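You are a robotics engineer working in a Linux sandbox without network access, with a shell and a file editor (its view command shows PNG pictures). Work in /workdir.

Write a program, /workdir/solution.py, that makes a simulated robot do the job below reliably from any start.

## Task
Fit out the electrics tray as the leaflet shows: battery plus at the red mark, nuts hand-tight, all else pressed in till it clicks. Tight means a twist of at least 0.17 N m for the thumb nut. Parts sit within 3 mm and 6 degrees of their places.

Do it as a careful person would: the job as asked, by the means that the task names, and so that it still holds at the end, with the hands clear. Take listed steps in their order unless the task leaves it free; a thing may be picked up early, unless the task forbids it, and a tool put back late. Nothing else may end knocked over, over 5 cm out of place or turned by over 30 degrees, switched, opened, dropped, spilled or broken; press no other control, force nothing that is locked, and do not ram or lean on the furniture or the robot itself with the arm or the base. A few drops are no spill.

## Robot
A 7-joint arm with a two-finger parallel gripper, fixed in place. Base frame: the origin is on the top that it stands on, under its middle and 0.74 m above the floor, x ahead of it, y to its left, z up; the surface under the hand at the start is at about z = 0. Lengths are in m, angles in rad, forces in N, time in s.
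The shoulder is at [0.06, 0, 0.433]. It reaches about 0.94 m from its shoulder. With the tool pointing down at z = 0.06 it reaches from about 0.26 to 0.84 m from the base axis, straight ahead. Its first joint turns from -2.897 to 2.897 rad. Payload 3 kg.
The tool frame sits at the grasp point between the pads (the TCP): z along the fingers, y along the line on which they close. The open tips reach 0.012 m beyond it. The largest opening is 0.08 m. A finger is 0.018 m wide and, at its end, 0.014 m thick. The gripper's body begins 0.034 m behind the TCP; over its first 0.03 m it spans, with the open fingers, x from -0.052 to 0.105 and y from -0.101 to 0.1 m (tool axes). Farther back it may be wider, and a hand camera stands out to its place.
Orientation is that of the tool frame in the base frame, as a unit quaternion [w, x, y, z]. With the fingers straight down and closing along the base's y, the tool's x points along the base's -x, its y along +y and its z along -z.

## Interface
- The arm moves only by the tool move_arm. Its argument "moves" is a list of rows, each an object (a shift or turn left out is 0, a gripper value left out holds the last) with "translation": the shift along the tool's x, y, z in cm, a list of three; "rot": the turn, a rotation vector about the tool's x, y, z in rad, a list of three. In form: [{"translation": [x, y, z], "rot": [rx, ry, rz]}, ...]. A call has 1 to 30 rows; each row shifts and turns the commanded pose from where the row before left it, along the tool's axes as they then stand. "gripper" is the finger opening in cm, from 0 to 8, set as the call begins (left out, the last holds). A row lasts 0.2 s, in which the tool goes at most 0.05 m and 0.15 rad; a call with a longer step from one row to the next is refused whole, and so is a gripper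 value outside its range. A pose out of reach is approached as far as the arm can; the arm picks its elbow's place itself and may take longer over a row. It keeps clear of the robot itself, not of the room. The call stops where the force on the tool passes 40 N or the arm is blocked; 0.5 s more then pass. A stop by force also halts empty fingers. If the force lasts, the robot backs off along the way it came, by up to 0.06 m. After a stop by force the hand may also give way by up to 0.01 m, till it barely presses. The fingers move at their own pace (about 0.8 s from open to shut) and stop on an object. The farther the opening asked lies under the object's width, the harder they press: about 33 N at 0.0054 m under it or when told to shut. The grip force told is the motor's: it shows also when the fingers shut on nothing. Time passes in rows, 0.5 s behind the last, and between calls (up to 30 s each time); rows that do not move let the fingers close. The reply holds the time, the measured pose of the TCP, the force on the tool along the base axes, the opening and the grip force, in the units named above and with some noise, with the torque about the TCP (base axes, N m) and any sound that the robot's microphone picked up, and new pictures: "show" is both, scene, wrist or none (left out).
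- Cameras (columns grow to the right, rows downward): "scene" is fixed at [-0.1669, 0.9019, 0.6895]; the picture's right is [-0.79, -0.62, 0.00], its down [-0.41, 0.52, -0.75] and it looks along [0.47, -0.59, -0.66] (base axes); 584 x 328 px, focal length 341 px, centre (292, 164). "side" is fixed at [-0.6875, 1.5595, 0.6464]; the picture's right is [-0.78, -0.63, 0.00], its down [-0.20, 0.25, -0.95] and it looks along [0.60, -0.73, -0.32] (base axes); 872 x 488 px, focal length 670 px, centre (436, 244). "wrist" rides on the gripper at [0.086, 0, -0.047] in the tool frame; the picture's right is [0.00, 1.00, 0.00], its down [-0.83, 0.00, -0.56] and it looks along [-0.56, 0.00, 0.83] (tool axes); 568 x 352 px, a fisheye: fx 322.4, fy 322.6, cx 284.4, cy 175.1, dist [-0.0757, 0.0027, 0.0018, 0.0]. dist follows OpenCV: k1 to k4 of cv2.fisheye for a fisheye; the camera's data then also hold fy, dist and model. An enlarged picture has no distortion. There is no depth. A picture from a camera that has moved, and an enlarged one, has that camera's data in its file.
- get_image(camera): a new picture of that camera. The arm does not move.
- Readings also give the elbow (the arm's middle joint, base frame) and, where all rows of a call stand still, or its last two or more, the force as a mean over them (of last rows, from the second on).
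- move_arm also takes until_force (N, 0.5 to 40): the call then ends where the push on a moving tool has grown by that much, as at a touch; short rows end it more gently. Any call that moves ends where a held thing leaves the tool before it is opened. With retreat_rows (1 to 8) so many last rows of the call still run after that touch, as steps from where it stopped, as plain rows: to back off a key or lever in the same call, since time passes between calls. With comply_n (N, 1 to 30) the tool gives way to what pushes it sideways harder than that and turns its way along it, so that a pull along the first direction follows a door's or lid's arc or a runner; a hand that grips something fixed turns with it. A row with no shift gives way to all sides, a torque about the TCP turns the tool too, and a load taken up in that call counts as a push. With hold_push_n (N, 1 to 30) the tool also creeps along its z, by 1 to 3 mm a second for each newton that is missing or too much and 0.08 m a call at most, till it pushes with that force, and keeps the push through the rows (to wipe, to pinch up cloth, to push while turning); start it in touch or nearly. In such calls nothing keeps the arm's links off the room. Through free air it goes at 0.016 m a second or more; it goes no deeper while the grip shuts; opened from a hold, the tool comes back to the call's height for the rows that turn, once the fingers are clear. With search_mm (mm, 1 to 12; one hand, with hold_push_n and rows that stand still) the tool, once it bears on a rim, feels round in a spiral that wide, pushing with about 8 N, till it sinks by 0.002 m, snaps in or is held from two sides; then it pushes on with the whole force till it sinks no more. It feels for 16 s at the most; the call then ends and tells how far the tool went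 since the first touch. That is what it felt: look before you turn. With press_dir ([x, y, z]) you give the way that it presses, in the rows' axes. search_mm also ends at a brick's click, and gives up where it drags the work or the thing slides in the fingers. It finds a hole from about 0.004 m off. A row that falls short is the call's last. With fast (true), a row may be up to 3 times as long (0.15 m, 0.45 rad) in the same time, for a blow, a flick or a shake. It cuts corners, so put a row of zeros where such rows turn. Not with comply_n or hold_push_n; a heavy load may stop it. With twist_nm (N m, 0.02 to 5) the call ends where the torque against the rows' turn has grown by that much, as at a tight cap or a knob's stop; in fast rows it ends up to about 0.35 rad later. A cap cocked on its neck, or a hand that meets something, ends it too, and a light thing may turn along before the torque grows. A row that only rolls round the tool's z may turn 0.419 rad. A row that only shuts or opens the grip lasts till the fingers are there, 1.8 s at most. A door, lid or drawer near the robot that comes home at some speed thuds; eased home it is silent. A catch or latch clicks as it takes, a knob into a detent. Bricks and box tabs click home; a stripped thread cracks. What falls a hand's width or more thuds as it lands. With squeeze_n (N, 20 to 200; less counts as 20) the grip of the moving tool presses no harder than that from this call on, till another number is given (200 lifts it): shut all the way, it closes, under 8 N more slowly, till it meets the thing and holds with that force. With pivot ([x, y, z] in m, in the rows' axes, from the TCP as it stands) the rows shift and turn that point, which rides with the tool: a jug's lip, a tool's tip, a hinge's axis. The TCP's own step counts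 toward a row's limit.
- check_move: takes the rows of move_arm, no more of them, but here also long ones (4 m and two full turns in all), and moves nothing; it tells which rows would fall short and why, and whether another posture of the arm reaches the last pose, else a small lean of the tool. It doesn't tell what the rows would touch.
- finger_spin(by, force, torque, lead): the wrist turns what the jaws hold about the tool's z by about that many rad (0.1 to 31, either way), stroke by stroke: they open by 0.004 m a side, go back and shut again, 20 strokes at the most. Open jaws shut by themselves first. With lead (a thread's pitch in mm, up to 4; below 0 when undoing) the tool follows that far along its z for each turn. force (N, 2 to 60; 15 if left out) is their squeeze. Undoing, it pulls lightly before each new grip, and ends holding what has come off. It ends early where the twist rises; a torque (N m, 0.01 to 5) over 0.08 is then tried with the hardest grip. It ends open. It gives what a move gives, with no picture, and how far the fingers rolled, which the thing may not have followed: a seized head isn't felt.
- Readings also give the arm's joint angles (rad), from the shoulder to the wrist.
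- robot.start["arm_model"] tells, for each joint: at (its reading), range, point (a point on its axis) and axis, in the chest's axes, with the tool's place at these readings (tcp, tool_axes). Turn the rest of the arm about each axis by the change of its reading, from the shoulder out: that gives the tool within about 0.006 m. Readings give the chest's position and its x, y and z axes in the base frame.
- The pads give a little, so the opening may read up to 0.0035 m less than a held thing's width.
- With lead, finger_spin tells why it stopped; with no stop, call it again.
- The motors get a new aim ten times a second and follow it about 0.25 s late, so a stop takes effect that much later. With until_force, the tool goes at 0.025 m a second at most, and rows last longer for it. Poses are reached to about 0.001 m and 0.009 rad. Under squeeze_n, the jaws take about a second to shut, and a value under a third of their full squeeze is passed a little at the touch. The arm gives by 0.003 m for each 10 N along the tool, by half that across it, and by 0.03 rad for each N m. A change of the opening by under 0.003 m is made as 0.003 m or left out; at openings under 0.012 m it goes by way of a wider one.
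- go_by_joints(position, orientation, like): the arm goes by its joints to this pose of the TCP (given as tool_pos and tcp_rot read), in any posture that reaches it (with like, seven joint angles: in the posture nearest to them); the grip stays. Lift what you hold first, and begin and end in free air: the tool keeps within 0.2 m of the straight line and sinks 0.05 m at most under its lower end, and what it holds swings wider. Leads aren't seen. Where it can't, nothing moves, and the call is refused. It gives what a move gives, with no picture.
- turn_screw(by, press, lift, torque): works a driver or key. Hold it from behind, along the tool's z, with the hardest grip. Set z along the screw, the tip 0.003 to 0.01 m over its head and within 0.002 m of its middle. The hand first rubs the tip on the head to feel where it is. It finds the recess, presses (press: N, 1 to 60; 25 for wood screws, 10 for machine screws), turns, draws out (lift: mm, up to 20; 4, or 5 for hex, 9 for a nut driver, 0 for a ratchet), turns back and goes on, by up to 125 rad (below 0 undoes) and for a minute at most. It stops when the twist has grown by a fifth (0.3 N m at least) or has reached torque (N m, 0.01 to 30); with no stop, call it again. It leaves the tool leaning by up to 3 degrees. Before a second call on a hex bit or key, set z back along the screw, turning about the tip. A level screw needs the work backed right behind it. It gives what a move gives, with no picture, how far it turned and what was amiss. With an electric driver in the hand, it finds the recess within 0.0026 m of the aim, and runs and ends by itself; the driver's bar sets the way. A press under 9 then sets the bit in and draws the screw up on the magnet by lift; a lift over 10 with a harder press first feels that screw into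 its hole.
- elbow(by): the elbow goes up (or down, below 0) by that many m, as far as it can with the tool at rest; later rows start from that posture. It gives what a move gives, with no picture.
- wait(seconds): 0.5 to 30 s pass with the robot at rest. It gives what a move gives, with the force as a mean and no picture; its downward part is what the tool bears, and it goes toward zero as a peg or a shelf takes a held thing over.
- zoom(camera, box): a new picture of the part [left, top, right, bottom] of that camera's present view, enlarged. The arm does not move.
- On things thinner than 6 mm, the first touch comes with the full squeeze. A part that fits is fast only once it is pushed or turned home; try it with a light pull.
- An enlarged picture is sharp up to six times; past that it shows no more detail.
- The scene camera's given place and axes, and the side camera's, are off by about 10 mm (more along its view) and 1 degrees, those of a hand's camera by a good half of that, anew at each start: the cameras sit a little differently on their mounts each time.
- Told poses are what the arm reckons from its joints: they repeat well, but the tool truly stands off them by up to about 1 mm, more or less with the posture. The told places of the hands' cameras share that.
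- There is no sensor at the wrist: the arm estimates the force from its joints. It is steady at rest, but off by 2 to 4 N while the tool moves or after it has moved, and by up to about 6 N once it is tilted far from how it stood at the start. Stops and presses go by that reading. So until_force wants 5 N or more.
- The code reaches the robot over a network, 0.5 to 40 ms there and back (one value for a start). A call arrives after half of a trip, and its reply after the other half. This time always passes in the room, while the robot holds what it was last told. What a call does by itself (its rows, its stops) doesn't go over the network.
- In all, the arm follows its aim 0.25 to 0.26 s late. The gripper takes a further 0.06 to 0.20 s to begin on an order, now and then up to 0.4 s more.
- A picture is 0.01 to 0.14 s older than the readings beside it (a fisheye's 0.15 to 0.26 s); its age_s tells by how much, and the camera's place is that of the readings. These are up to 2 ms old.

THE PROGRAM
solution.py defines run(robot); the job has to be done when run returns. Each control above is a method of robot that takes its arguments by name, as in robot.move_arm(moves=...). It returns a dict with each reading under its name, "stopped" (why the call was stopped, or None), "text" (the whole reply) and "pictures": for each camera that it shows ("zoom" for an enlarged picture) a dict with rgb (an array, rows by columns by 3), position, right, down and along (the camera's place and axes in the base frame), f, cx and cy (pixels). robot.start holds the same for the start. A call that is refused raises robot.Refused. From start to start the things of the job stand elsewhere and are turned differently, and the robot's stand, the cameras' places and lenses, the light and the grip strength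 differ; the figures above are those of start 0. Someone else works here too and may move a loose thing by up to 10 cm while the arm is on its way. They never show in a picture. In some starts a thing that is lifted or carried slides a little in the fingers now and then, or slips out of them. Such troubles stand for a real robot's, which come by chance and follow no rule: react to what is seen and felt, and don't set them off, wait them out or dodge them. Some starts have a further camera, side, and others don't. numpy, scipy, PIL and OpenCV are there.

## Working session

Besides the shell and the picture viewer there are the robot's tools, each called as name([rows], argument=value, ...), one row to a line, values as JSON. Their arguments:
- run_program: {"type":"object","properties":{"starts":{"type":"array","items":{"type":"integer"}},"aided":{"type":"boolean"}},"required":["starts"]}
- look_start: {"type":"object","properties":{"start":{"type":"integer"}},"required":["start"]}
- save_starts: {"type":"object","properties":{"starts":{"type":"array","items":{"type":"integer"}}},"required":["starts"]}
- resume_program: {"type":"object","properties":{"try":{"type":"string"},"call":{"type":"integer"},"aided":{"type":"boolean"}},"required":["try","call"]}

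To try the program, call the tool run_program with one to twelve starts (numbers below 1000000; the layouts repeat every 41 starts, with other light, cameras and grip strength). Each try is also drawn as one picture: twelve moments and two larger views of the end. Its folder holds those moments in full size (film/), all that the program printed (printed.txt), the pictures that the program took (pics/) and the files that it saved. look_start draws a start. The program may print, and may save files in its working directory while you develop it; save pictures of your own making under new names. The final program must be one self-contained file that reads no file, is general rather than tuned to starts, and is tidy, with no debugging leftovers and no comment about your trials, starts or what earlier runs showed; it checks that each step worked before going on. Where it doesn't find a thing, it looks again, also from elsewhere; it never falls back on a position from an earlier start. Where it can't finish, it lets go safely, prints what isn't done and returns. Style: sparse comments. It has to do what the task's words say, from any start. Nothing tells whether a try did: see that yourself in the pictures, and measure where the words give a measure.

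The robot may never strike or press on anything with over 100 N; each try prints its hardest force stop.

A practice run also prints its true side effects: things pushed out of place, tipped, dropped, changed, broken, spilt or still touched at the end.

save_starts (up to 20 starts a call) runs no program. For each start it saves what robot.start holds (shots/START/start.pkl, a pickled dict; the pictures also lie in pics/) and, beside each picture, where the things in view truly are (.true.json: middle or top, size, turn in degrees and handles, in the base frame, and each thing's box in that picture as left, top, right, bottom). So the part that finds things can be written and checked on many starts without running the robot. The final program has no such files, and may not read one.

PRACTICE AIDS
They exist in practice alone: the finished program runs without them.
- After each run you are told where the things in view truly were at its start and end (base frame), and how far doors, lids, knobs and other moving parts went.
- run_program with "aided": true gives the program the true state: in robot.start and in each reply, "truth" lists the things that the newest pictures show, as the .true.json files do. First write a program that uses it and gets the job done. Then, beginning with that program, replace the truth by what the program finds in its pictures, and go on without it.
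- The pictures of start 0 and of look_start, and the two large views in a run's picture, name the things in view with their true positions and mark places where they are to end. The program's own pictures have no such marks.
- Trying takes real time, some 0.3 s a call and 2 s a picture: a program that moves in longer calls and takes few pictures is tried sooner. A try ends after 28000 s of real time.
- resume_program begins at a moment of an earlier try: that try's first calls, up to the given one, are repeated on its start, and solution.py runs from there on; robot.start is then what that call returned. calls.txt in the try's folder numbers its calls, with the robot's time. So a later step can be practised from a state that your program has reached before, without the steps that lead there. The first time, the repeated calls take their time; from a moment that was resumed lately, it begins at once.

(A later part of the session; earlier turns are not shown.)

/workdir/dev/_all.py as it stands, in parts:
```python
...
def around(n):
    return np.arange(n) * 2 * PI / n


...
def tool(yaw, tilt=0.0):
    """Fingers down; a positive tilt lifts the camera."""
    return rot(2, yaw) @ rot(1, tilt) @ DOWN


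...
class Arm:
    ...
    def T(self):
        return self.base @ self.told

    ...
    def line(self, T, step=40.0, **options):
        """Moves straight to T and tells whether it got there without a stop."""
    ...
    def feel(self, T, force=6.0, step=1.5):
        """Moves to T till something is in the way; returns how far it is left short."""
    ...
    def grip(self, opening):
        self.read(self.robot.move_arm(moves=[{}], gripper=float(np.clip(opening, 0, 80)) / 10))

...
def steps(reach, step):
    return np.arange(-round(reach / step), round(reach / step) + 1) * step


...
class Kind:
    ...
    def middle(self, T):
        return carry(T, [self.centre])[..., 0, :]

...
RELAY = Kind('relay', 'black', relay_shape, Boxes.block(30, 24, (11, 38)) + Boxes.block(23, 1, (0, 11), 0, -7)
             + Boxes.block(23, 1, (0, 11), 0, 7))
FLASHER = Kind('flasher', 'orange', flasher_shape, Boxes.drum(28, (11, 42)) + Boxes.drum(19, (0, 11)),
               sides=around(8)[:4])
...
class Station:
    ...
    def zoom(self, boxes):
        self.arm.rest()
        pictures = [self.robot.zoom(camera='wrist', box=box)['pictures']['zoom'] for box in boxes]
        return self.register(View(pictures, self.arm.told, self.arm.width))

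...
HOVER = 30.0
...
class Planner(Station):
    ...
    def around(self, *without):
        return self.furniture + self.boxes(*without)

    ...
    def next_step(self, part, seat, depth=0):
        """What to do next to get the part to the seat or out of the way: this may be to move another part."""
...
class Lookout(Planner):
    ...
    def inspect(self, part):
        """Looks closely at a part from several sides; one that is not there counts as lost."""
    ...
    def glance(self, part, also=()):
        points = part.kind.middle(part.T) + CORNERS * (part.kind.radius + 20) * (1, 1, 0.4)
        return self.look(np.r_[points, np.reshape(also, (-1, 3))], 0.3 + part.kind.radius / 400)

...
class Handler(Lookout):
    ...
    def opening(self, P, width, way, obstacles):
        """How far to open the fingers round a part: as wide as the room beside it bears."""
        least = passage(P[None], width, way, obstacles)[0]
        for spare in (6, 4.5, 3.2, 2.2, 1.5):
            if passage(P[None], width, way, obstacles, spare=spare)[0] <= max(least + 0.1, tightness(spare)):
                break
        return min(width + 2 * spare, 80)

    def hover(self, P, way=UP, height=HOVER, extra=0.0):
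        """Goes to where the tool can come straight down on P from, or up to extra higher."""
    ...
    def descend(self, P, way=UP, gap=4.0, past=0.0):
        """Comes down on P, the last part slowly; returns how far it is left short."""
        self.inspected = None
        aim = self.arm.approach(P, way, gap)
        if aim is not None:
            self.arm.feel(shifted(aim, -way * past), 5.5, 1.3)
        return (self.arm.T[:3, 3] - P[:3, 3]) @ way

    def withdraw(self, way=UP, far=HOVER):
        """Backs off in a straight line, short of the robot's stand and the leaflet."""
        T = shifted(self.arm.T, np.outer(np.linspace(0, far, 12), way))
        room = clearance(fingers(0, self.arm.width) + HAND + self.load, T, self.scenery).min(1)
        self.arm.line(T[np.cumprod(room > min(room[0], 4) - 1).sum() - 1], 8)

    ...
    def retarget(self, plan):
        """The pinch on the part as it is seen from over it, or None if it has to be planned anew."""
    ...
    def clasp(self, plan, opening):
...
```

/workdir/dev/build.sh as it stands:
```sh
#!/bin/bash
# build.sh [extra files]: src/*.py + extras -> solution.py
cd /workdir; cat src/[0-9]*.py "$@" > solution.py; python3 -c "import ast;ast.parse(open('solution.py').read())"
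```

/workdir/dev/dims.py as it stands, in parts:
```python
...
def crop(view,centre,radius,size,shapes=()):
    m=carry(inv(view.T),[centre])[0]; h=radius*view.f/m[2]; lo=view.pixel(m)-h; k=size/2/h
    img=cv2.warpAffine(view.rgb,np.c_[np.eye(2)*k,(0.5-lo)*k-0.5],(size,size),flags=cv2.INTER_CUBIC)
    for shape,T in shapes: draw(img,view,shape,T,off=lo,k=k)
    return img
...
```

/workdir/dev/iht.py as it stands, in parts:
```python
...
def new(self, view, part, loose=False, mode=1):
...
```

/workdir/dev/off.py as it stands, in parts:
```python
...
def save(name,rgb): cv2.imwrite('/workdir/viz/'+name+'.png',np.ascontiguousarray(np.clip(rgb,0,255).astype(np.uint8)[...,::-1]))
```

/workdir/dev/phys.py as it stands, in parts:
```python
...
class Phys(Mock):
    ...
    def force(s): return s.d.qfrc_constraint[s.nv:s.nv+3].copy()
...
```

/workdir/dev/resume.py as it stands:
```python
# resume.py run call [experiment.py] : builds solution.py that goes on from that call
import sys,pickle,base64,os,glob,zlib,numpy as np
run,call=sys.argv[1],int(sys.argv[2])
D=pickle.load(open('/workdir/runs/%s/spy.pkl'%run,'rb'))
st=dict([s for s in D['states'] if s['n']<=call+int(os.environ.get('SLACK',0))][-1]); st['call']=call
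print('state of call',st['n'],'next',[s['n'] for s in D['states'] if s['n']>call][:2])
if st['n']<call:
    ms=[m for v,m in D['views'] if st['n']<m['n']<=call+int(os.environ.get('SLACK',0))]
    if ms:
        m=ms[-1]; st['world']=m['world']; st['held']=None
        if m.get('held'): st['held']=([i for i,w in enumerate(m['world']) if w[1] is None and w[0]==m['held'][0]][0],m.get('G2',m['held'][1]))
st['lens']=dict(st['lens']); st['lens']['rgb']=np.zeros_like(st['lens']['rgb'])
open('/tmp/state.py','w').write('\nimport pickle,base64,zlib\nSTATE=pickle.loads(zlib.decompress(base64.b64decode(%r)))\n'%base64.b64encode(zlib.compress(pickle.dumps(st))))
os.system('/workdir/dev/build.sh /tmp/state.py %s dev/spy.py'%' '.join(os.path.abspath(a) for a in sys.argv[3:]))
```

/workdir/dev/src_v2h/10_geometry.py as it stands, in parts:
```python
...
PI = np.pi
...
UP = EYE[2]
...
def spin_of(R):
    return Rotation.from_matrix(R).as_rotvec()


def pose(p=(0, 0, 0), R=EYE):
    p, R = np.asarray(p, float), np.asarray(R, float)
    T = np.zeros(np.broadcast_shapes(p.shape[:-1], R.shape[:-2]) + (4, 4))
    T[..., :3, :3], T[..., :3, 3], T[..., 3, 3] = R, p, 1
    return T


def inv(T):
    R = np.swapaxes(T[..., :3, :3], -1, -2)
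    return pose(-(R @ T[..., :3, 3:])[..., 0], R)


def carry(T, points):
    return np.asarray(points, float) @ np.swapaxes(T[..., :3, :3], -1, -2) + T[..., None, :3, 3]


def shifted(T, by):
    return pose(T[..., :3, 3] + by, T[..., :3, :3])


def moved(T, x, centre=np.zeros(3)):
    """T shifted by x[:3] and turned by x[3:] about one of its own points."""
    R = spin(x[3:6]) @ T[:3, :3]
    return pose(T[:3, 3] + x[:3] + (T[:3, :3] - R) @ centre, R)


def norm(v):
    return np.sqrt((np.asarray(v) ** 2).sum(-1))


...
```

View /workdir/runs/059_start243/film.png

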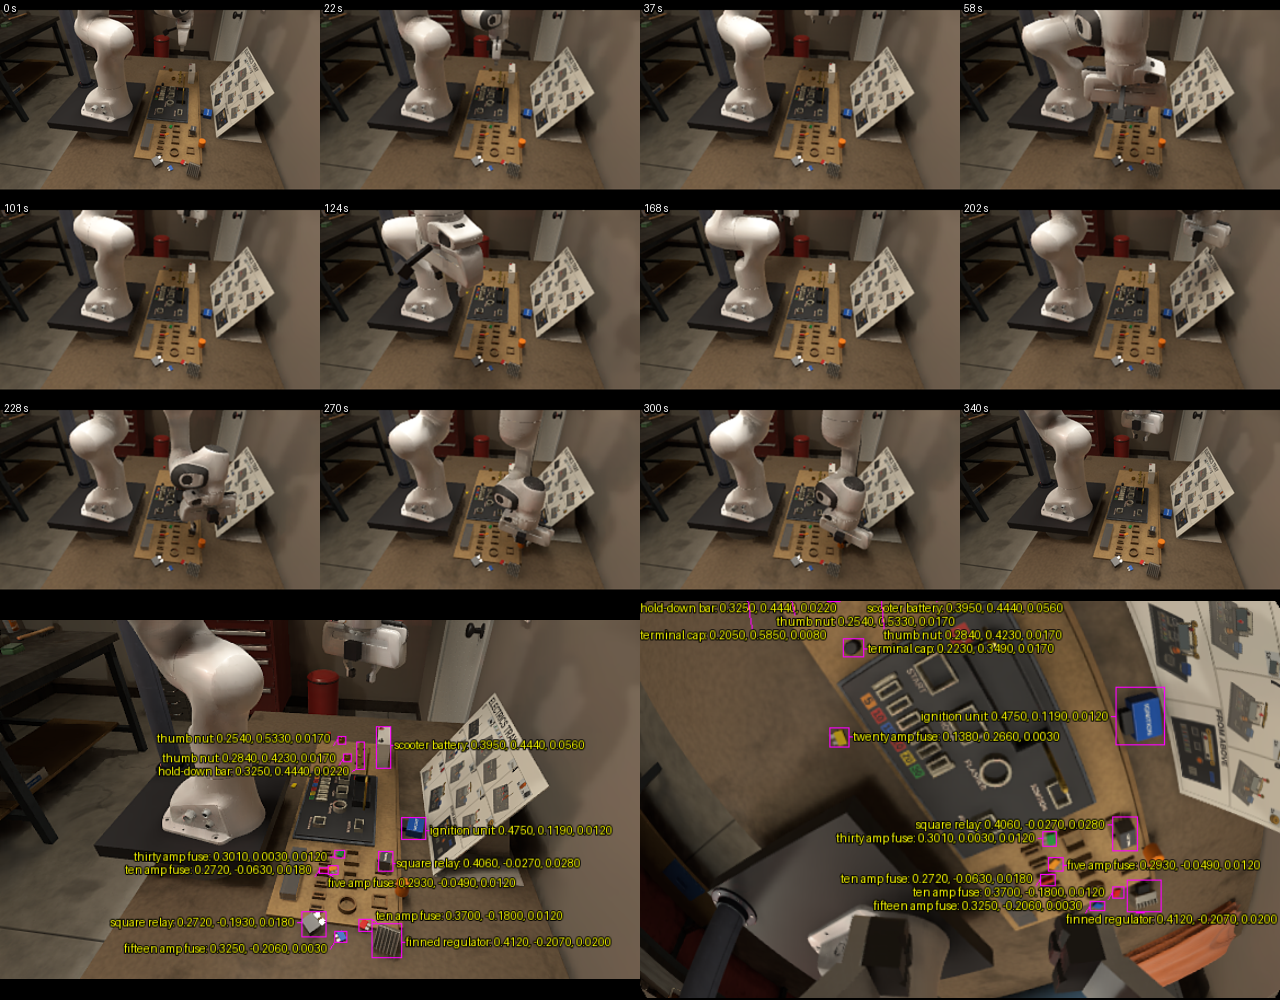

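```bash
cd /workdir; ls runs/059_start243/pics | tail -12; ls runs/058_start242/pics | grep -E '^0?7(1|2|3)'; cat runs/059_start243/log.txt | cut -c1-170 | head -30
```

```text
190_zoom.json
190_zoom.png
193_zoom.json
193_zoom.png
197_zoom.json
197_zoom.png
202_zoom.json
202_zoom.png
073_zoom.json
073_zoom.png
714_zoom.json
714_zoom.png
717_zoom.json
717_zoom.png
720_zoom.json
720_zoom.png
725_zoom.json
725_zoom.png
736_zoom.json
736_zoom.png
 170    0 inspect <flasher [275.2 158.4  31.6]>
 173  223  view 0 (568, 568) drift [ 0.3 -0.5  0.1] tool [277.6 156.2 150.6]/y-220,t-5
 176  229  view 1 (568, 568) drift [ 0.4 -0.3  0.5] tool [273.4 158.4 151. ]/y19,t-5
 176  229  locate <flasher [275.2 158.4  31.6]> _ = Find([275.6 158.4  31.9] z[0.0, -0.0, 1.0] 0.93 R)  
 176  229 = True 
 176  229 next_step <flasher [275.6 158.4  31.9]> [flasher 30] = Plan(1.0 flasher P=[273.8 159.3  43.6]/y-28,t0 Seat30^0 w28 ) 
 181  234 view 2 (568, 568) drift [ 0.  -0.   0.4] tool [273.4 159.5  73.2]/y-28,t0
 181  234 sighted flasher True Find([274.9 158.9  31.9] z[-0.0, -0.0, 1.0] 0.89 R)   moved 1.3
 187  242 descend [273.1 159.8  43.6]/y-28,t0 [0. 0. 1.] 14 = -0.40 
 197  249 loosen Plan(1.0 flasher P=[273.8 159.3  43.6]/y-28,t0 Seat30^0 w28 ) [273.1 159.8  43.6]/y-28,t0 40.00
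 206  259  . move [275.  158.3  49.6] F [ 0.7 -0.6 -1. ] w26.8 ['stopped in row 2: UF']
 211  265  . move [275.  157.6  45.1] F [-5.9 -2.4  0. ] w27.0 ['stopped in row 3: UF']
 214  269  . move [275.6 157.5  50.7] F [-7.5  0.   5.3] w26.8 ['stopped in row 2: UF']
 215  270  . move [275.5 157.6  51.1] F [-4.8 -0.7  0.9] w26.6 ['stopped in row 2: UF']
 220  275  . move [273.8 158.1  47.2] F [-5.2 -1.1  3.7] w26.6 ['stopped in row 3: UF']
 223  279  . move [273.9 158.   49.2] F [-1.6 -0.4  0.8] w26.6 ['stopped in row 2: UF']
 224  280  . move [273.9 158.2  49.9] F [-0.4  0.1 -0.3] w26.6 ['stopped in row 2: UF']
 233  291  . move [274.2 158.4  50.1] F [-1.8  0.  -1.5] w26.8 ['stopped in row 3: UF']
 237  295  . move [274.7 157.9  43.1] F [-4.  -0.1  3.9] w27.2 ['stopped in row 1: UF']
 242  301  . move [275.1 158.3  49.8] F [-3.   1.3 -4.3] w26.8 ['stopped in row 1: UF']
 246  305  . move [273.7 159.   43. ] F [-7.5 -1.6  5.5] w27.2 ['stopped in row 1: UF']
 247  306  . move [273.5 159.1  43.2] F [-4.8 -1.6  3.2] w27.2 ['stopped in row 2: UF']
 249  308  . move [275.1 158.8  44.8] F [ 0.  -2.5  2.5] w27.0 ['stopped in row 2: UF']
 251  310  . move [275.4 157.8  46.4] F [-0.6 -0.3  0.4] w26.8 ['stopped in row 1: UF']
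 256  315  . move [274.4 157.4  46.5] F [-1.   0.1 -5.7] w26.6 ['stopped in row 3: UF']
 260  321  . move [274.8 158.   50.2] F [-4.6 -1.   3. ] w26.8 ['stopped in row 3: UF']
 269  330  . move [275.8 157.7  50.5] F [-5.6 -1.2  0. ] w26.8 ['stopped in row 3: UF']
 271  333 !loosen Trouble the flasher is stuck
```

```bash
cd /workdir; ls runs/059_start243/pics | grep png | tail -8; python3 -c "
from PIL import Image
import glob
a=sorted(glob.glob('runs/059_start243/pics/*zoom.png'))[-3:]
b=['runs/058_start242/pics/%s_zoom.png'%n for n in ('717','720','725')]
im=Image.new('RGB',(568*3,568*2))
for i,f in enumerate(a+b):
    x=Image.open(f).convert('RGB'); x.thumbnail((568,568)); im.paste(x,(568*(i%3),568*(i//3)))
im.save('/tmp/w.png'); print(a)
"
```

```text
190_zoom.png
193_zoom.png
197_zoom.png
202_zoom.png
['runs/059_start243/pics/193_zoom.png', 'runs/059_start243/pics/197_zoom.png', 'runs/059_start243/pics/202_zoom.png']
```

View /tmp/w.png

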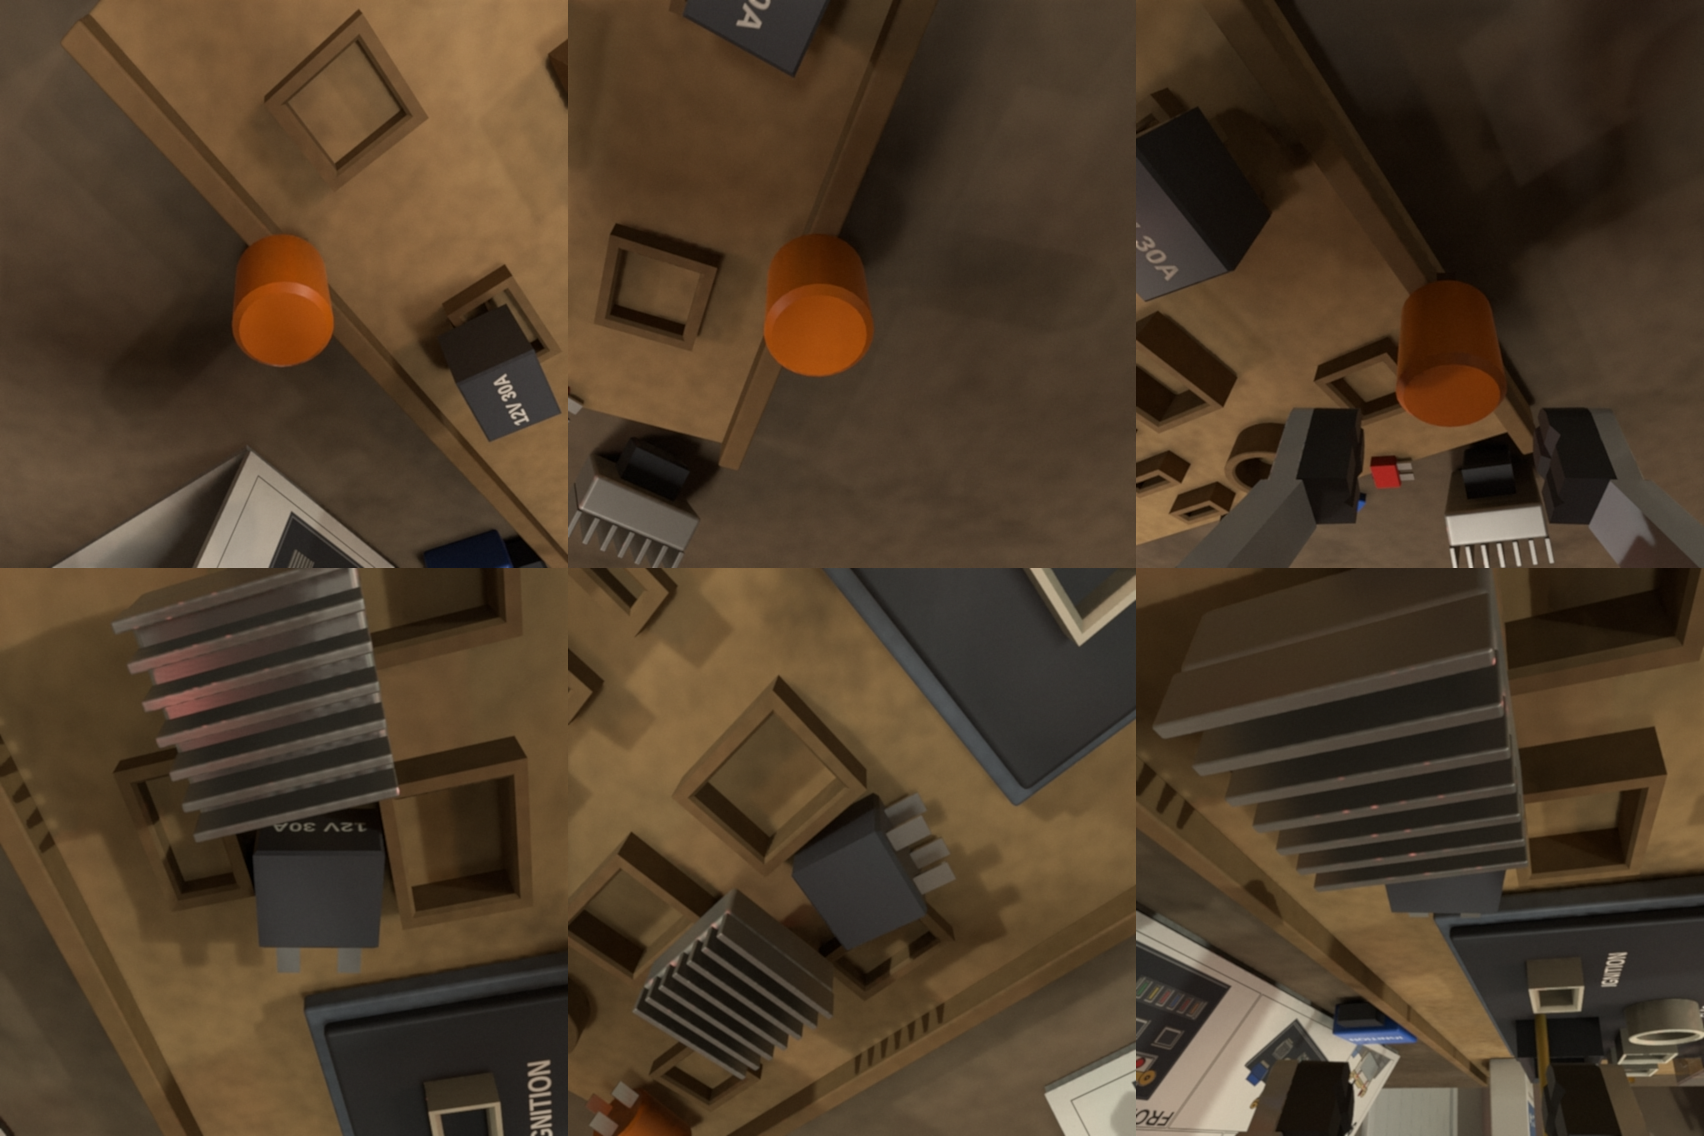

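```bash
cd /workdir/dev; cat > x.py <<'EOF'

LIMIT=900
def EXPERIMENT(F,log,S):
    arm=F.arm
    p=min([p for p in F.parts if p.kind is KIND],key=lambda p:norm(p.kind.middle(p.T)-AT))
    plan=F.next_step(p,F.steps[2][IDX])
    mid=p.kind.middle(p.T)
    for yaw in YAWS:
        P=pose(mid+UP*3,tool(yaw)); op=44
        arm.grip(op); F.hover(P); F.glance(p)
        arm.line(shifted(P,UP*HOVER),10); F.descend(P,UP,14); arm.grip(0); P=arm.goal
        def st(name):
            print(name,(arm.T[:3,3]-P[:3,3]).round(1),np.degrees(spin_of(inv(P)[:3,:3]@arm.T[:3,:3])).round(0),arm.force.round(0),np.round(arm.tq,1),'w%.1f'%arm.width,int(arm.stopped))
        rd=arm.read
        def read(r): rd(r); arm.tq=r['wrist_torque']
        arm.read=read
        foot=carry(inv(P),[p.T[:3,3]+UP*9])[0]
        for a in (0.08,-0.08,0.16,-0.16,0.25,-0.25,0):
            pull=2+max(arm.T[2,3]-P[2,3],0)*0.7
            arm.line(moved(P,np.r_[pull*UP,a*P[:3,0]],foot)); st('r%.2f'%a)
        s=arm.feel(shifted(arm.goal,UP*14),9,2.5); st('tug %.1f'%s)
        if s<5: F.withdraw(); st('free'); F.glance(p); return
        arm.grip(op); F.withdraw(); F.glance(p)
KIND,AT,IDX,YAWS=FLASHER,(275,158,31),2,(-PI/2,0)
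EOF
python3 resume.py 058_start243 170 x.py; grep -n "def moved" -A8 ../src/10_geometry.py
```

```text
state of call 170 next [192, 219]
68:def moved(T, x, centre=np.zeros(3)):
69-    """T shifted by x[:3] and turned by x[3:] about one of its own points."""
70-    R = spin(x[3:6]) @ T[:3, :3]
71-    return pose(T[:3, 3] + x[:3] + (T[:3, :3] - R) @ centre, R)
72-
73-
74-def norm(v):
75-    return np.sqrt((np.asarray(v) ** 2).sum(-1))
76-
```

resume_program(try="058_start243", call=170)

```text
start 243: the program ran to its end; ended at 266 s after 35 calls; force stops 0; side effects: el flasher is still touched; picture: runs/060_start243/film.png
truly, at the start (base frame, m): scooter battery middle [0.395, 0.445, 0.056], turned -90.0 degrees; hold-down bar middle [0.325, 0.445, 0.022], turned -90.0 degrees; five amp fuse middle [0.296, -0.048, 0.012], turned -62.0 degrees; ten amp fuse middle [0.373, -0.179, 0.012], turned -90.0 degrees; fifteen amp fuse middle [0.325, -0.206, 0.003], turned -123.0 degrees; ten amp fuse middle [0.275, -0.062, 0.018], turned -90.0 degrees; twenty amp fuse middle [0.138, 0.266, 0.003], turned 119.0 degrees; thirty amp fuse middle [0.304, 0.004, 0.012], turned 166.0 degrees; thumb nut middle [0.254, 0.534, 0.017], turned 53.0 degrees; thumb nut middle [0.284, 0.424, 0.017], turned -153.0 degrees; terminal cap middle [0.205, 0.585, 0.008], turned 27.0 degrees; terminal cap middle [0.224, 0.349, 0.017], turned 172.0 degrees; square relay middle [0.408, -0.026, 0.028], turned -97.0 degrees; square relay middle [0.273, -0.191, 0.018], turned -49.0 degrees; ignition unit middle [0.475, 0.119, 0.012], turned 80.0 degrees; finned regulator middle [0.412, -0.207, 0.02], turned 165.0 degrees
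truly, at the end (base frame, m): scooter battery middle [0.395, 0.445, 0.056], turned -90.0 degrees; hold-down bar middle [0.325, 0.445, 0.022], turned -90.0 degrees; five amp fuse middle [0.296, -0.048, 0.012], turned -59.0 degrees; ten amp fuse middle [0.373, -0.179, 0.012], turned -90.0 degrees; fifteen amp fuse middle [0.325, -0.206, 0.003], turned -123.0 degrees; ten amp fuse middle [0.275, -0.062, 0.018], turned -90.0 degrees; twenty amp fuse middle [0.138, 0.266, 0.003], turned 119.0 degrees; thirty amp fuse middle [0.304, 0.004, 0.012], turned 163.0 degrees; thumb nut middle [0.254, 0.534, 0.017], turned 53.0 degrees; thumb nut middle [0.284, 0.424, 0.017], turned -153.0 degrees; terminal cap middle [0.205, 0.585, 0.008], turned 27.0 degrees; terminal cap middle [0.224, 0.349, 0.017], turned 172.0 degrees; square relay middle [0.408, -0.026, 0.028], turned -97.0 degrees; square relay middle [0.273, -0.191, 0.018], turned -49.0 degrees; ignition unit middle [0.475, 0.119, 0.012], turned 80.0 degrees; finned regulator middle [0.412, -0.207, 0.02], turned 165.0 degrees
r0.08 [1.1 0.3 0.2] [ 4. -0. -0.] [ 3. -1. -4.] [-0.1 -0.7  0.3] w27.4 0
r-0.08 [-1.3 -0.2  0.6] [-4. -0. -0.] [ 2. -0.  1.] [ 0.5 -0.5  0.3] w27.4 0
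r0.16 [2.8 0.5 1.3] [ 9.  1. -0.] [1. 2. 0.] [-0.2 -0.7  0.2] w27.2 0
r-0.16 [-2.9 -0.   1.3] [-9. -0. -0.] [ 0. -3.  1.] [ 0.5 -0.6  0.4] w27.4 0
r0.25 [4.5 0.6 2.4] [14.  0. -0.] [3. 2. 1.] [-0.4 -0.6  0.1] w27.2 0
r-0.25 [-4.4  0.2  2.2] [-13.  -0.  -0.] [ 3. -6.  1.] [0.8 0.3 0.2] w27.4 0
r0.00 [-0.6  0.5  2.9] [-0.  0. -0.] [0. 0. 1.] [ 0.  -0.6  0.2] w27.2 0
tug 15.0 [-0.3  0.4  2.6] [-0.  0. -1.] [ 2. -3. -6.] [-0.   0.4  0.3] w27.2 1
line 332, in line
    self.read(self.robot.move_arm(moves=rows[first:first + 30], **options))
    ~~~~~~~~~^^^^^^^^^^^^^^^^^^^^^^^^^^^^^^^^^^^^^^^^^^^^^^^^^^^^^^^^^^^^^^
  File "solution.py", line 3180, in read
    def read(r): rd(r); arm.tq=r['wrist_torque']
                 ~~^^^
  File "solution.py", line 3180, in read
    def read(r): rd(r); arm.tq=r['wrist_torque']
                 ~~^^^
  File "solution.py", line 3180, in read
    def read(r): rd(r); arm.tq=r['wrist_torque']
                 ~~^^^
  [Previous line repeated 988 more times]
RecursionError: maximum recursion depth exceeded

robot 266 s, real 48 s, cpu 2 s, calls 205, rss 225
```

```bash
cd /workdir/dev; cat > x.py <<'EOF'

LIMIT=900
def EXPERIMENT(F,log,S):
    arm=F.arm
    p=min([p for p in F.parts if p.kind is KIND],key=lambda p:norm(p.kind.middle(p.T)-AT))
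    plan=F.next_step(p,F.steps[2][IDX])
    mid=p.kind.middle(p.T)
    rd=arm.read
    def read(r): rd(r); arm.tq=r['wrist_torque']
    arm.read=read
    for yaw in YAWS:
        P=pose(mid+UP*3,tool(yaw)); op=44
        arm.grip(op); F.hover(P); F.glance(p)
        arm.line(shifted(P,UP*HOVER),10); F.descend(P,UP,14); arm.grip(0); P=arm.goal
        foot=carry(inv(P),[p.T[:3,3]+UP*9])[0]
        def rise(): return (carry(arm.T,[foot])[0]-carry(P,[foot])[0])
        def st(name):
            print(name,rise().round(1),np.degrees(spin_of(inv(P)[:3,:3]@arm.T[:3,:3])).round(0),arm.force.round(0),np.round(arm.tq,1),'w%.1f'%arm.width,int(arm.stopped))
        for a in (0.25,-0.25)*5+(0,):
            pull=3+max(rise()[2],0)
            arm.line(moved(P,np.r_[pull*UP,a*P[:3,0]],foot)); st('r%.2f'%a)
            if rise()[2]>16: break
        arm.line(shifted(P,UP*(rise()[2]+6))); st('up6')
        arm.line(shifted(arm.goal,UP*6)); st('up12')
        F.glance(p)
        return
KIND,AT,IDX,YAWS=FLASHER,(275,158,31),2,(-PI/2,0)
EOF
python3 resume.py 058_start243 170 x.py
```

```text
state of call 170 next [192, 219]
```

resume_program(try="058_start243", call=170)

```text
start 243: the program ran to its end; ended at 253 s after 27 calls; force stops 0; side effects: el flasher is still touched; el flasher does not stay where it was left; picture: runs/061_start243/film.png
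truly, at the start (base frame, m): scooter battery middle [0.395, 0.445, 0.056], turned -90.0 degrees; hold-down bar middle [0.325, 0.445, 0.022], turned -90.0 degrees; five amp fuse middle [0.296, -0.048, 0.012], turned -62.0 degrees; ten amp fuse middle [0.373, -0.179, 0.012], turned -90.0 degrees; fifteen amp fuse middle [0.325, -0.206, 0.003], turned -123.0 degrees; ten amp fuse middle [0.275, -0.062, 0.018], turned -90.0 degrees; twenty amp fuse middle [0.138, 0.266, 0.003], turned 119.0 degrees; thirty amp fuse middle [0.304, 0.004, 0.012], turned 166.0 degrees; thumb nut middle [0.254, 0.534, 0.017], turned 53.0 degrees; thumb nut middle [0.284, 0.424, 0.017], turned -153.0 degrees; terminal cap middle [0.205, 0.585, 0.008], turned 27.0 degrees; terminal cap middle [0.224, 0.349, 0.017], turned 172.0 degrees; square relay middle [0.408, -0.026, 0.028], turned -97.0 degrees; square relay middle [0.273, -0.191, 0.018], turned -49.0 degrees; ignition unit middle [0.475, 0.119, 0.012], turned 80.0 degrees; finned regulator middle [0.412, -0.207, 0.02], turned 165.0 degrees
truly, at the end (base frame, m): scooter battery middle [0.395, 0.445, 0.056], turned -90.0 degrees; hold-down bar middle [0.325, 0.445, 0.022], turned -90.0 degrees; five amp fuse middle [0.294, -0.048, 0.012], turned -90.0 degrees; ten amp fuse middle [0.371, -0.179, 0.012], turned -96.0 degrees; fifteen amp fuse middle [0.325, -0.206, 0.003], turned -123.0 degrees; ten amp fuse middle [0.273, -0.062, 0.018], turned -90.0 degrees; twenty amp fuse middle [0.138, 0.266, 0.003], turned 119.0 degrees; thirty amp fuse middle [0.302, 0.004, 0.012], turned 164.0 degrees; thumb nut middle [0.254, 0.534, 0.017], turned 52.0 degrees; thumb nut middle [0.284, 0.424, 0.017], turned -153.0 degrees; terminal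 cap middle [0.205, 0.585, 0.008], turned 27.0 degrees; terminal cap middle [0.223, 0.349, 0.017], turned 172.0 degrees; square relay middle [0.406, -0.026, 0.028], turned -97.0 degrees; square relay middle [0.272, -0.191, 0.018], turned -47.0 degrees; ignition unit middle [0.475, 0.119, 0.012], turned 80.0 degrees; finned regulator middle [0.412, -0.207, 0.02], turned 165.0 degrees
r0.25 [-0.2 -0.1  2.6] [14. -0. -0.] [2. 0. 3.] [-0.4  0.8  0.3] w27.4 0
r-0.25 [ 0.2 -0.9  3. ] [-14.  -1.  -0.] [ 4. -8. -4.] [0.4 0.2 0.4] w27.2 0
r0.25 [ 0.3 -0.8  4.8] [14. -0. -0.] [-6. -5.  3.] [-0.5  0.9  0.4] w27.2 0
r-0.25 [-0.3 -1.3  4.4] [-13.  -1.  -0.] [ 4. -6. -6.] [0.7 0.4 0.2] w27.2 0
r0.25 [ 0.8 -0.8  6.4] [14.  0. -0.] [ 6. -3. -7.] [-0.2  0.1  0.2] w27.2 0
r-0.25 [-0.7 -1.3  5.9] [-13.  -1.  -0.] [  5.  -3. -10.] [0.5 0.2 0.2] w27.4 0
r0.25 [ 0.7 -0.6  7.7] [14.  0. -0.] [-3. -2. -4.] [-0.2 -0.8  0.1] w27.2 0
r-0.25 [-1.4 -1.8  7.6] [-13.  -0.  -0.] [ 1. -4. -6.] [0.5 0.2 0.3] w27.2 0
r0.25 [ 1.2 -0.5  9.4] [14. -0. -0.] [-7. -4.  0.] [-0.4 -0.2  0.1] w27.0 0
r-0.25 [-1.2 -1.   9.9] [-13.  -1.  -0.] [ 0. -1. -8.] [0.7 0.4 0.2] w27.2 0
r0.00 [-0.7 -0.9 10.7] [ 0. -0. -0.] [ 1. -1. -7.] [-0.1  0.4  0.1] w27.0 0
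up6 [-0.5 -0.9 11.7] [ 0. -1. -0.] [  2.  -1. -12.] [0.1 0.5 0.1] w27.0 0
up12 [-0.1 -2.2 13.5] [ 0. -1. -0.] [  1.  -4. -21.] [ 0.1 -0.3  0.3] w27.0 0
robot 253 s, real 43 s, cpu 1 s, calls 197, rss 225
```

```bash
cd /workdir; ls runs/061_start243/pics runs/061_start243/film; python3 -c "
from PIL import Image
import glob
a=sorted(glob.glob('runs/061_start243/pics/*zoom.png'))[-2:]
im=Image.new('RGB',(568*2+700,568))
for i,f in enumerate(a):
    x=Image.open(f).convert('RGB'); x.thumbnail((568,568)); im.paste(x,(568*i,0))
x=Image.open(sorted(glob.glob('runs/061_start243/film/*.png'))[-1]).convert('RGB'); print(x.size); w,h=x.size
x=x.crop((int(w*.4),int(h*.45),int(w*.8),h)).resize((700,540)); im.paste(x,(1136,0))
im.save('/tmp/w.png'); print(a)
"; tail -12 runs/061_start243/log.txt | cut -c1-160
```

```text
runs/061_start243/film:
00_220s.png
01_220s.png
02_235s.png
03_235s.png
04_235s.png
05_235s.png
06_248s.png
07_248s.png
08_248s.png
09_248s.png
10_253s.png
11_253s.png

runs/061_start243/pics:
191_zoom.json
191_zoom.png
196_zoom.json
196_zoom.png
220_zoom.json
220_zoom.png
(640, 400)
['runs/061_start243/pics/196_zoom.png', 'runs/061_start243/pics/220_zoom.png']
 170    0 next_step <flasher [275.2 158.4  31.6]> [flasher 30] = Plan(1.0 flasher P=[273.6 157.2  43.3]/y34,t0 Seat30^0 w28 ) 
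 175  228 view 0 (568, 568) drift [0.2 0.3 0.5] tool [275.2 159.1  70.6]/y-90,t0
 181  234 descend [275.2 158.4  40.1]/y-90,t0 [0. 0. 1.] 14 = 0.05 
 197  253 view 1 (568, 568) drift [ 0.1  1.8 -0.2] tool [275.1 158.8  56.6]/y-89,t0
```

View /tmp/w.png

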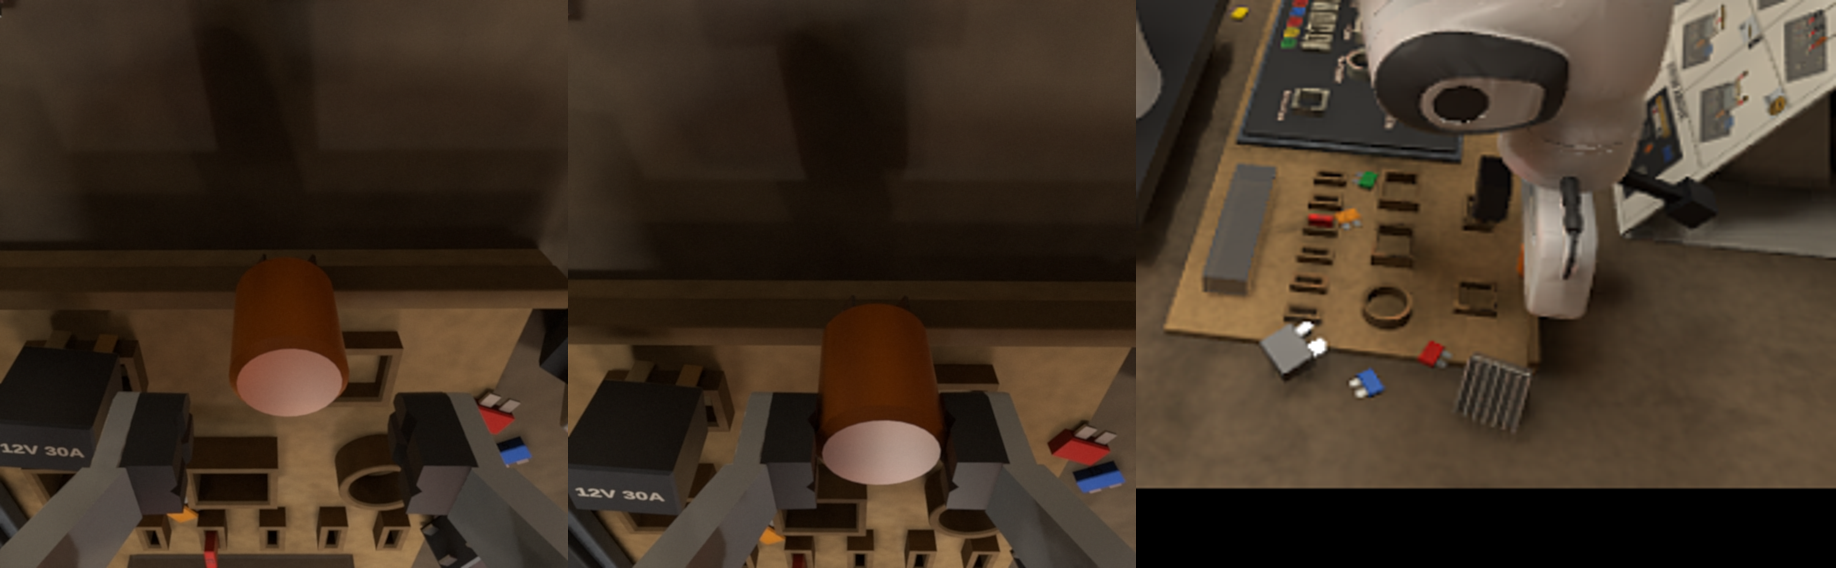

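```bash
cd /workdir/dev; cat > x.py <<'EOF'

LIMIT=900
def EXPERIMENT(F,log,S):
    arm=F.arm
    p=min([p for p in F.parts if p.kind is KIND],key=lambda p:norm(p.kind.middle(p.T)-AT))
    mid=p.kind.middle(p.T)
    rd=arm.read
    def read(r): rd(r); arm.tq=r['wrist_torque']
    arm.read=read
    for yaw,mode in TRIALS:
        P=pose(mid+UP*3,tool(yaw)); op=44
        arm.grip(op); F.hover(P); F.glance(p)
        arm.line(shifted(P,UP*HOVER),10); F.descend(P,UP,14); P=arm.goal; arm.grip(0)
        foot=carry(inv(P),[p.T[:3,3]+UP*9])[0]
        def rise(): return (carry(arm.T,[foot])[0]-carry(P,[foot])[0])
        def st(name):
            print(name,rise().round(1),np.degrees(spin_of(inv(P)[:3,:3]@arm.T[:3,:3])).round(0),arm.force.round(0),np.round(arm.tq,1),'w%.1f'%arm.width,int(arm.stopped))
        if mode=='spin':
            for by in (1.5,-3):
                r=F.robot.finger_spin(by=by,force=60,torque=3); arm.read(r); arm.aim=arm.told; print(r['fingers rolled'],r['text'][-200:].replace('\n','|'))
            arm.line(P); arm.grip(0)
        else:
          for a in mode:
            pull=2+max(rise()[2],0)*.5
            arm.line(moved(P,np.r_[pull*UP,a*P[:3,0]],foot)); st('r%.2f'%a)
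        arm.line(shifted(P,UP*6)); st('up6')
        if rise()[2]>4.5:
            arm.line(shifted(P,UP*20),until_force=15); st('up20')
            if rise()[2]>18.5: F.withdraw(); st('free'); F.glance(p); return
        arm.grip(op); F.withdraw(); F.glance(p)
KIND,AT,IDX,TRIALS=FLASHER,(275,158,31),2,((0,(.12,-.12,.25,-.25,.4,-.4,0)),(-PI/2,(.3,-.3,.5,-.5,0)),(-PI/2,'spin'))
EOF
python3 resume.py 058_start243 170 x.py
```

```text
state of call 170 next [192, 219]
```

resume_program(try="058_start243", call=170)

```text
start 243: the program ran to its end; ended at 322 s after 65 calls; force stops 1, the hardest at 46 N; side effects: none; picture: runs/062_start243/film.png
truly, at the start (base frame, m): scooter battery middle [0.395, 0.445, 0.056], turned -90.0 degrees; hold-down bar middle [0.325, 0.445, 0.022], turned -90.0 degrees; five amp fuse middle [0.296, -0.048, 0.012], turned -62.0 degrees; ten amp fuse middle [0.373, -0.179, 0.012], turned -90.0 degrees; fifteen amp fuse middle [0.325, -0.206, 0.003], turned -123.0 degrees; ten amp fuse middle [0.275, -0.062, 0.018], turned -90.0 degrees; twenty amp fuse middle [0.138, 0.266, 0.003], turned 119.0 degrees; thirty amp fuse middle [0.304, 0.004, 0.012], turned 166.0 degrees; thumb nut middle [0.254, 0.534, 0.017], turned 53.0 degrees; thumb nut middle [0.284, 0.424, 0.017], turned -153.0 degrees; terminal cap middle [0.205, 0.585, 0.008], turned 27.0 degrees; terminal cap middle [0.224, 0.349, 0.017], turned 172.0 degrees; square relay middle [0.408, -0.026, 0.028], turned -97.0 degrees; square relay middle [0.273, -0.191, 0.018], turned -49.0 degrees; ignition unit middle [0.475, 0.119, 0.012], turned 80.0 degrees; finned regulator middle [0.412, -0.207, 0.02], turned 165.0 degrees
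truly, at the end (base frame, m): scooter battery middle [0.396, 0.444, 0.056], turned -90.0 degrees; hold-down bar middle [0.326, 0.444, 0.022], turned -90.0 degrees; five amp fuse middle [0.295, -0.049, 0.012], turned -62.0 degrees; ten amp fuse middle [0.372, -0.18, 0.012], turned -91.0 degrees; fifteen amp fuse middle [0.325, -0.206, 0.003], turned -123.0 degrees; ten amp fuse middle [0.274, -0.063, 0.018], turned -90.0 degrees; twenty amp fuse middle [0.138, 0.266, 0.003], turned 119.0 degrees; thirty amp fuse middle [0.303, 0.003, 0.012], turned 165.0 degrees; thumb nut middle [0.255, 0.533, 0.017], turned 52.0 degrees; thumb nut middle [0.285, 0.423, 0.017], turned -153.0 degrees; terminal cap middle [0.205, 0.585, 0.008], turned 27.0 degrees; terminal cap middle [0.225, 0.348, 0.017], turned 172.0 degrees; square relay middle [0.408, -0.027, 0.028], turned -97.0 degrees; square relay middle [0.276, -0.196, 0.017], turned -51.0 degrees; ignition unit middle [0.477, 0.12, 0.012], turned 81.0 degrees; finned regulator middle [0.405, -0.21, 0.02], turned 159.0 degrees
r0.12 [ 0.1  0.3 -1.1] [ 5.  0. -0.] [-1. -2. -8.] [ 0.1 -1.4  0.2] w27.4 0
r-0.12 [-0.1  2.1 -0.1] [-5.  0. -0.] [ 9. -1. -5.] [0.1 1.2 0.2] w27.4 0
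r0.25 [ 0.2 -1.2 -0.8] [12.  0. -0.] [-5. -1. -7.] [ 0.  -1.6  0.3] w29.0 0
r-0.25 [ 0.2  3.1 -0.2] [-12.   0.  -0.] [12. -2. -7.] [-0.   1.7  0.2] w28.8 0
r0.40 [ 0.7 -5.2 -3.6] [21. -0. -0.] [-14.  -2.  -0.] [ 0.  -1.4  0.2] w31.7 0
r-0.40 [-0.3  4.1  1.8] [-18.  -0.  -0.] [ 8. -5. -6.] [0.1 1.8 0.2] w30.4 0
r0.00 [0.2 1.4 2.9] [-2.  0.  0.] [ 6. -0. -7.] [-0.1  0.5  0.1] w27.2 0
up6 [0.2 1.5 3.1] [-2.  0.  0.] [  7.  -1. -15.] [-0.1  0.3  0.1] w27.2 0
r0.30 [-0.3  0.8  2.6] [16.  0. -0.] [2. 2. 5.] [-0.4  0.5  0.2] w27.4 0
r-0.30 [ 0.6 -0.1  1.9] [-16.  -0.  -0.] [ 4. -4. -3.] [0.8 0.4 0.2] w27.5 0
r0.50 [0.2 3.1 6.5] [23. -1. -1.] [-2.  8. 10.] [-4.6  0.8  0.8] w27.4 0
r-0.50 [2.  3.4 6.5] [24.  1. -2.] [-5. -2.  3.] [-0.  -0.2  0.1] w27.0 1
r0.00 [-0.   2.4  5.4] [ 0. -1. -1.] [ 7. -3. -2.] [-0.   0.1  0.3] w27.0 0
up6 [-0.1  2.4  5.3] [ 0. -1. -1.] [ 7. -4. -1.] [-0.  -0.   0.3] w27.0 0
up20 [0.3 0.9 5.1] [ 0. -0. -1.] [-1. -4.  6.] [0.2 0.5 0.3] w27.2 1
1.501 [0.3081, -0.0551, 0.6391]|chest position: [-0.0001, 0.0001, 0.433]|chest axes: [[1.0, 0.0, 0.0], [0.0, 1.0, 0.0], [0.0, 0.0, 1.0]]|stops so far: 1, the hardest at 46 N|fingers rolled: 1.501|strokes: 2
-3.002 w: [0.3, -0.077, 0.6398]|chest position: [-0.0001, 0.0001, 0.433]|chest axes: [[1.0, 0.0, 0.0], [0.0, 1.0, 0.0], [0.0, 0.0, 1.0]]|stops so far: 1, the hardest at 46 N|fingers rolled: -3.002|strokes: 3
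up6 [ 0.9 -0.3  0.6] [-1. -0. -0.] [ 6. -6. -8.] [-0.1 -0.7  0.3] w27.2 0
robot 322 s, real 92 s, cpu 1 s, calls 235, rss 122
```

```bash
cd /workdir/dev; cat > x.py <<'EOF'

LIMIT=900
def EXPERIMENT(F,log,S):
    arm=F.arm
    p=min([p for p in F.parts if p.kind is KIND],key=lambda p:norm(p.kind.middle(p.T)-AT))
    F.inspect(p)
    plan=F.next_step(p,F.steps[2][IDX])
    rd=arm.read
    def read(r): rd(r); arm.tq=r['wrist_torque']
    arm.read=read
    arm.grip(F.opening(plan.P, plan.width, plan.way, F.around(p))); F.hover(plan.P); P=F.retarget(plan)
    arm.line(shifted(P,UP*HOVER),10); F.descend(P,UP,14); op=arm.width; F.clasp(plan,op)
    foot=carry(inv(P),[p.T[:3,3]+UP*9])[0]
    def rise(): return (carry(arm.T,[foot])[0]-carry(P,[foot])[0])
    def st(name):
        print(name,rise().round(1),np.degrees(spin_of(arm.T[:3,:3]@P[:3,:3].T)).round(0),arm.force.round(0),np.round(arm.tq,1),'w%.1f'%arm.width,int(arm.stopped))
    st('gripped')
    for a in (0,.15,-.15,.3,-.3,.5,-.5,.8,-.8,0):
        pull=2.5+max(rise()[2],0)
        arm.line(moved(P,np.r_[pull*UP,a*UP],foot)); st('t%.2f'%a)
        if rise()[2]>13: break
    arm.line(shifted(arm.goal,UP*6)); st('up6')
    F.glance(p)
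KIND,AT,IDX=RELAY,(300.6,9.9,28.6),1
EOF
python3 resume.py 058_start242 60 x.py
```

```text
state of call 60 next [83, 105]
```

resume_program(try="058_start242", call=60)

```text
start 242: the program ran to its end; ended at 101 s after 30 calls; force stops 0; side effects: el relay is still touched; picture: runs/063_start242/film.png
truly, at the start (base frame, m): scooter battery middle [0.395, 0.645, 0.056], turned -90.0 degrees; hold-down bar middle [0.325, 0.645, 0.022], turned -90.0 degrees; five amp fuse middle [0.199, 0.211, 0.012], turned -11.0 degrees; ten amp fuse middle [0.418, 0.126, 0.012], turned -75.0 degrees; fifteen amp fuse middle [0.416, 0.146, 0.012], turned -80.0 degrees; ten amp fuse middle [0.409, 0.089, 0.02], turned 136.0 degrees; twenty amp fuse middle [0.373, 0.098, 0.012], turned 142.0 degrees; thirty amp fuse middle [0.307, 0.144, 0.012], turned 10.0 degrees; thumb nut middle [0.27, 0.69, 0.017], turned -90.0 degrees; thumb nut middle [0.28, 0.619, 0.017], turned -157.0 degrees; terminal cap middle [0.143, 0.718, 0.008], turned -72.0 degrees; terminal cap middle [0.181, 0.627, 0.017], turned -67.0 degrees; square relay middle [0.371, 0.196, 0.021], turned -13.0 degrees; square relay middle [0.295, 0.079, 0.029], turned 46.0 degrees; ignition unit middle [0.474, 0.406, 0.012], turned -177.0 degrees; finned regulator middle [0.369, 0.141, 0.028], turned -90.0 degrees
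truly, at the end (base frame, m): scooter battery middle [0.395, 0.645, 0.056], turned -90.0 degrees; hold-down bar middle [0.325, 0.645, 0.022], turned -90.0 degrees; five amp fuse middle [0.199, 0.212, 0.012], turned -11.0 degrees; ten amp fuse middle [0.418, 0.126, 0.012], turned -75.0 degrees; fifteen amp fuse middle [0.416, 0.146, 0.012], turned -80.0 degrees; ten amp fuse middle [0.409, 0.09, 0.02], turned 136.0 degrees; twenty amp fuse middle [0.373, 0.098, 0.012], turned 142.0 degrees; thirty amp fuse middle [0.307, 0.144, 0.012], turned 10.0 degrees; thumb nut middle [0.27, 0.69, 0.017], turned -90.0 degrees; thumb nut middle [0.28, 0.619, 0.017], turned -157.0 degrees; terminal cap middle [0.143, 0.718, 0.008], turned -72.0 degrees; terminal cap middle [0.181, 0.627, 0.017], turned -67.0 degrees; square relay middle [0.371, 0.197, 0.021], turned -13.0 degrees; square relay middle [0.293, 0.08, 0.047], turned 46.0 degrees; ignition unit middle [0.474, 0.406, 0.012], turned -177.0 degrees; finned regulator middle [0.369, 0.141, 0.028], turned -90.0 degrees
gripped [ 0.6  1.3 -0.4] [-0. -0. -0.] [ 4. -2.  1.] [ 0.1  0.2 -0.1] w23.5 0
t0.00 [ 0.5  1.2 -0.3] [0. 0. 0.] [ 7. -1. -9.] [ 0.2  0.1 -0.1] w23.5 0
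t0.15 [-0.3  1.1 -0.2] [0. 0. 8.] [ 7. -2. -7.] [ 0.3  0.3 -0.2] w23.5 0
t-0.15 [ 2.2  0.6 -0. ] [ 0. -0. -8.] [ 3. -6. -4.] [-0.1  0.1  0.3] w23.5 0
t0.30 [-1.   0.4  0.2] [ 0.  0. 17.] [  4.   1. -12.] [ 0.2  0.  -0. ] w23.5 0
t-0.30 [ 4.4 -1.6  1. ] [ -0.  -1. -17.] [  1. -10.  -1.] [-0.2  0.2 -0.1] w23.5 0
t0.50 [-1.9 -0.6  2.6] [-0.  1. 29.] [-2.  1. -2.] [-0.1  0.3  0. ] w23.5 0
t-0.50 [ 5.4 -2.1  4.1] [ -0.  -1. -29.] [ -3. -21.  -1.] [-0.6  0.4  0.2] w23.5 0
t0.80 [-4.2 -1.8  4.9] [-0.  1. 46.] [-5.  5. -2.] [ 0.   0.6 -0. ] w23.5 0
t-0.80 [0.7 3.8 9.5] [  0.   0. -46.] [ 2. -0.  0.] [0.2 0.2 0.1] w23.5 0
t0.00 [-0.7 -1.  11.4] [0. 0. 0.] [2. 1. 0.] [-0.1  0.2  0. ] w23.5 0
up6 [-0.3 -0.6 17.6] [ 0.  0. -0.] [ 2.  0. -0.] [ 0.1  0.2 -0.1] w23.5 0
robot 101 s, real 58 s, cpu 2 s, calls 90, rss 127
```

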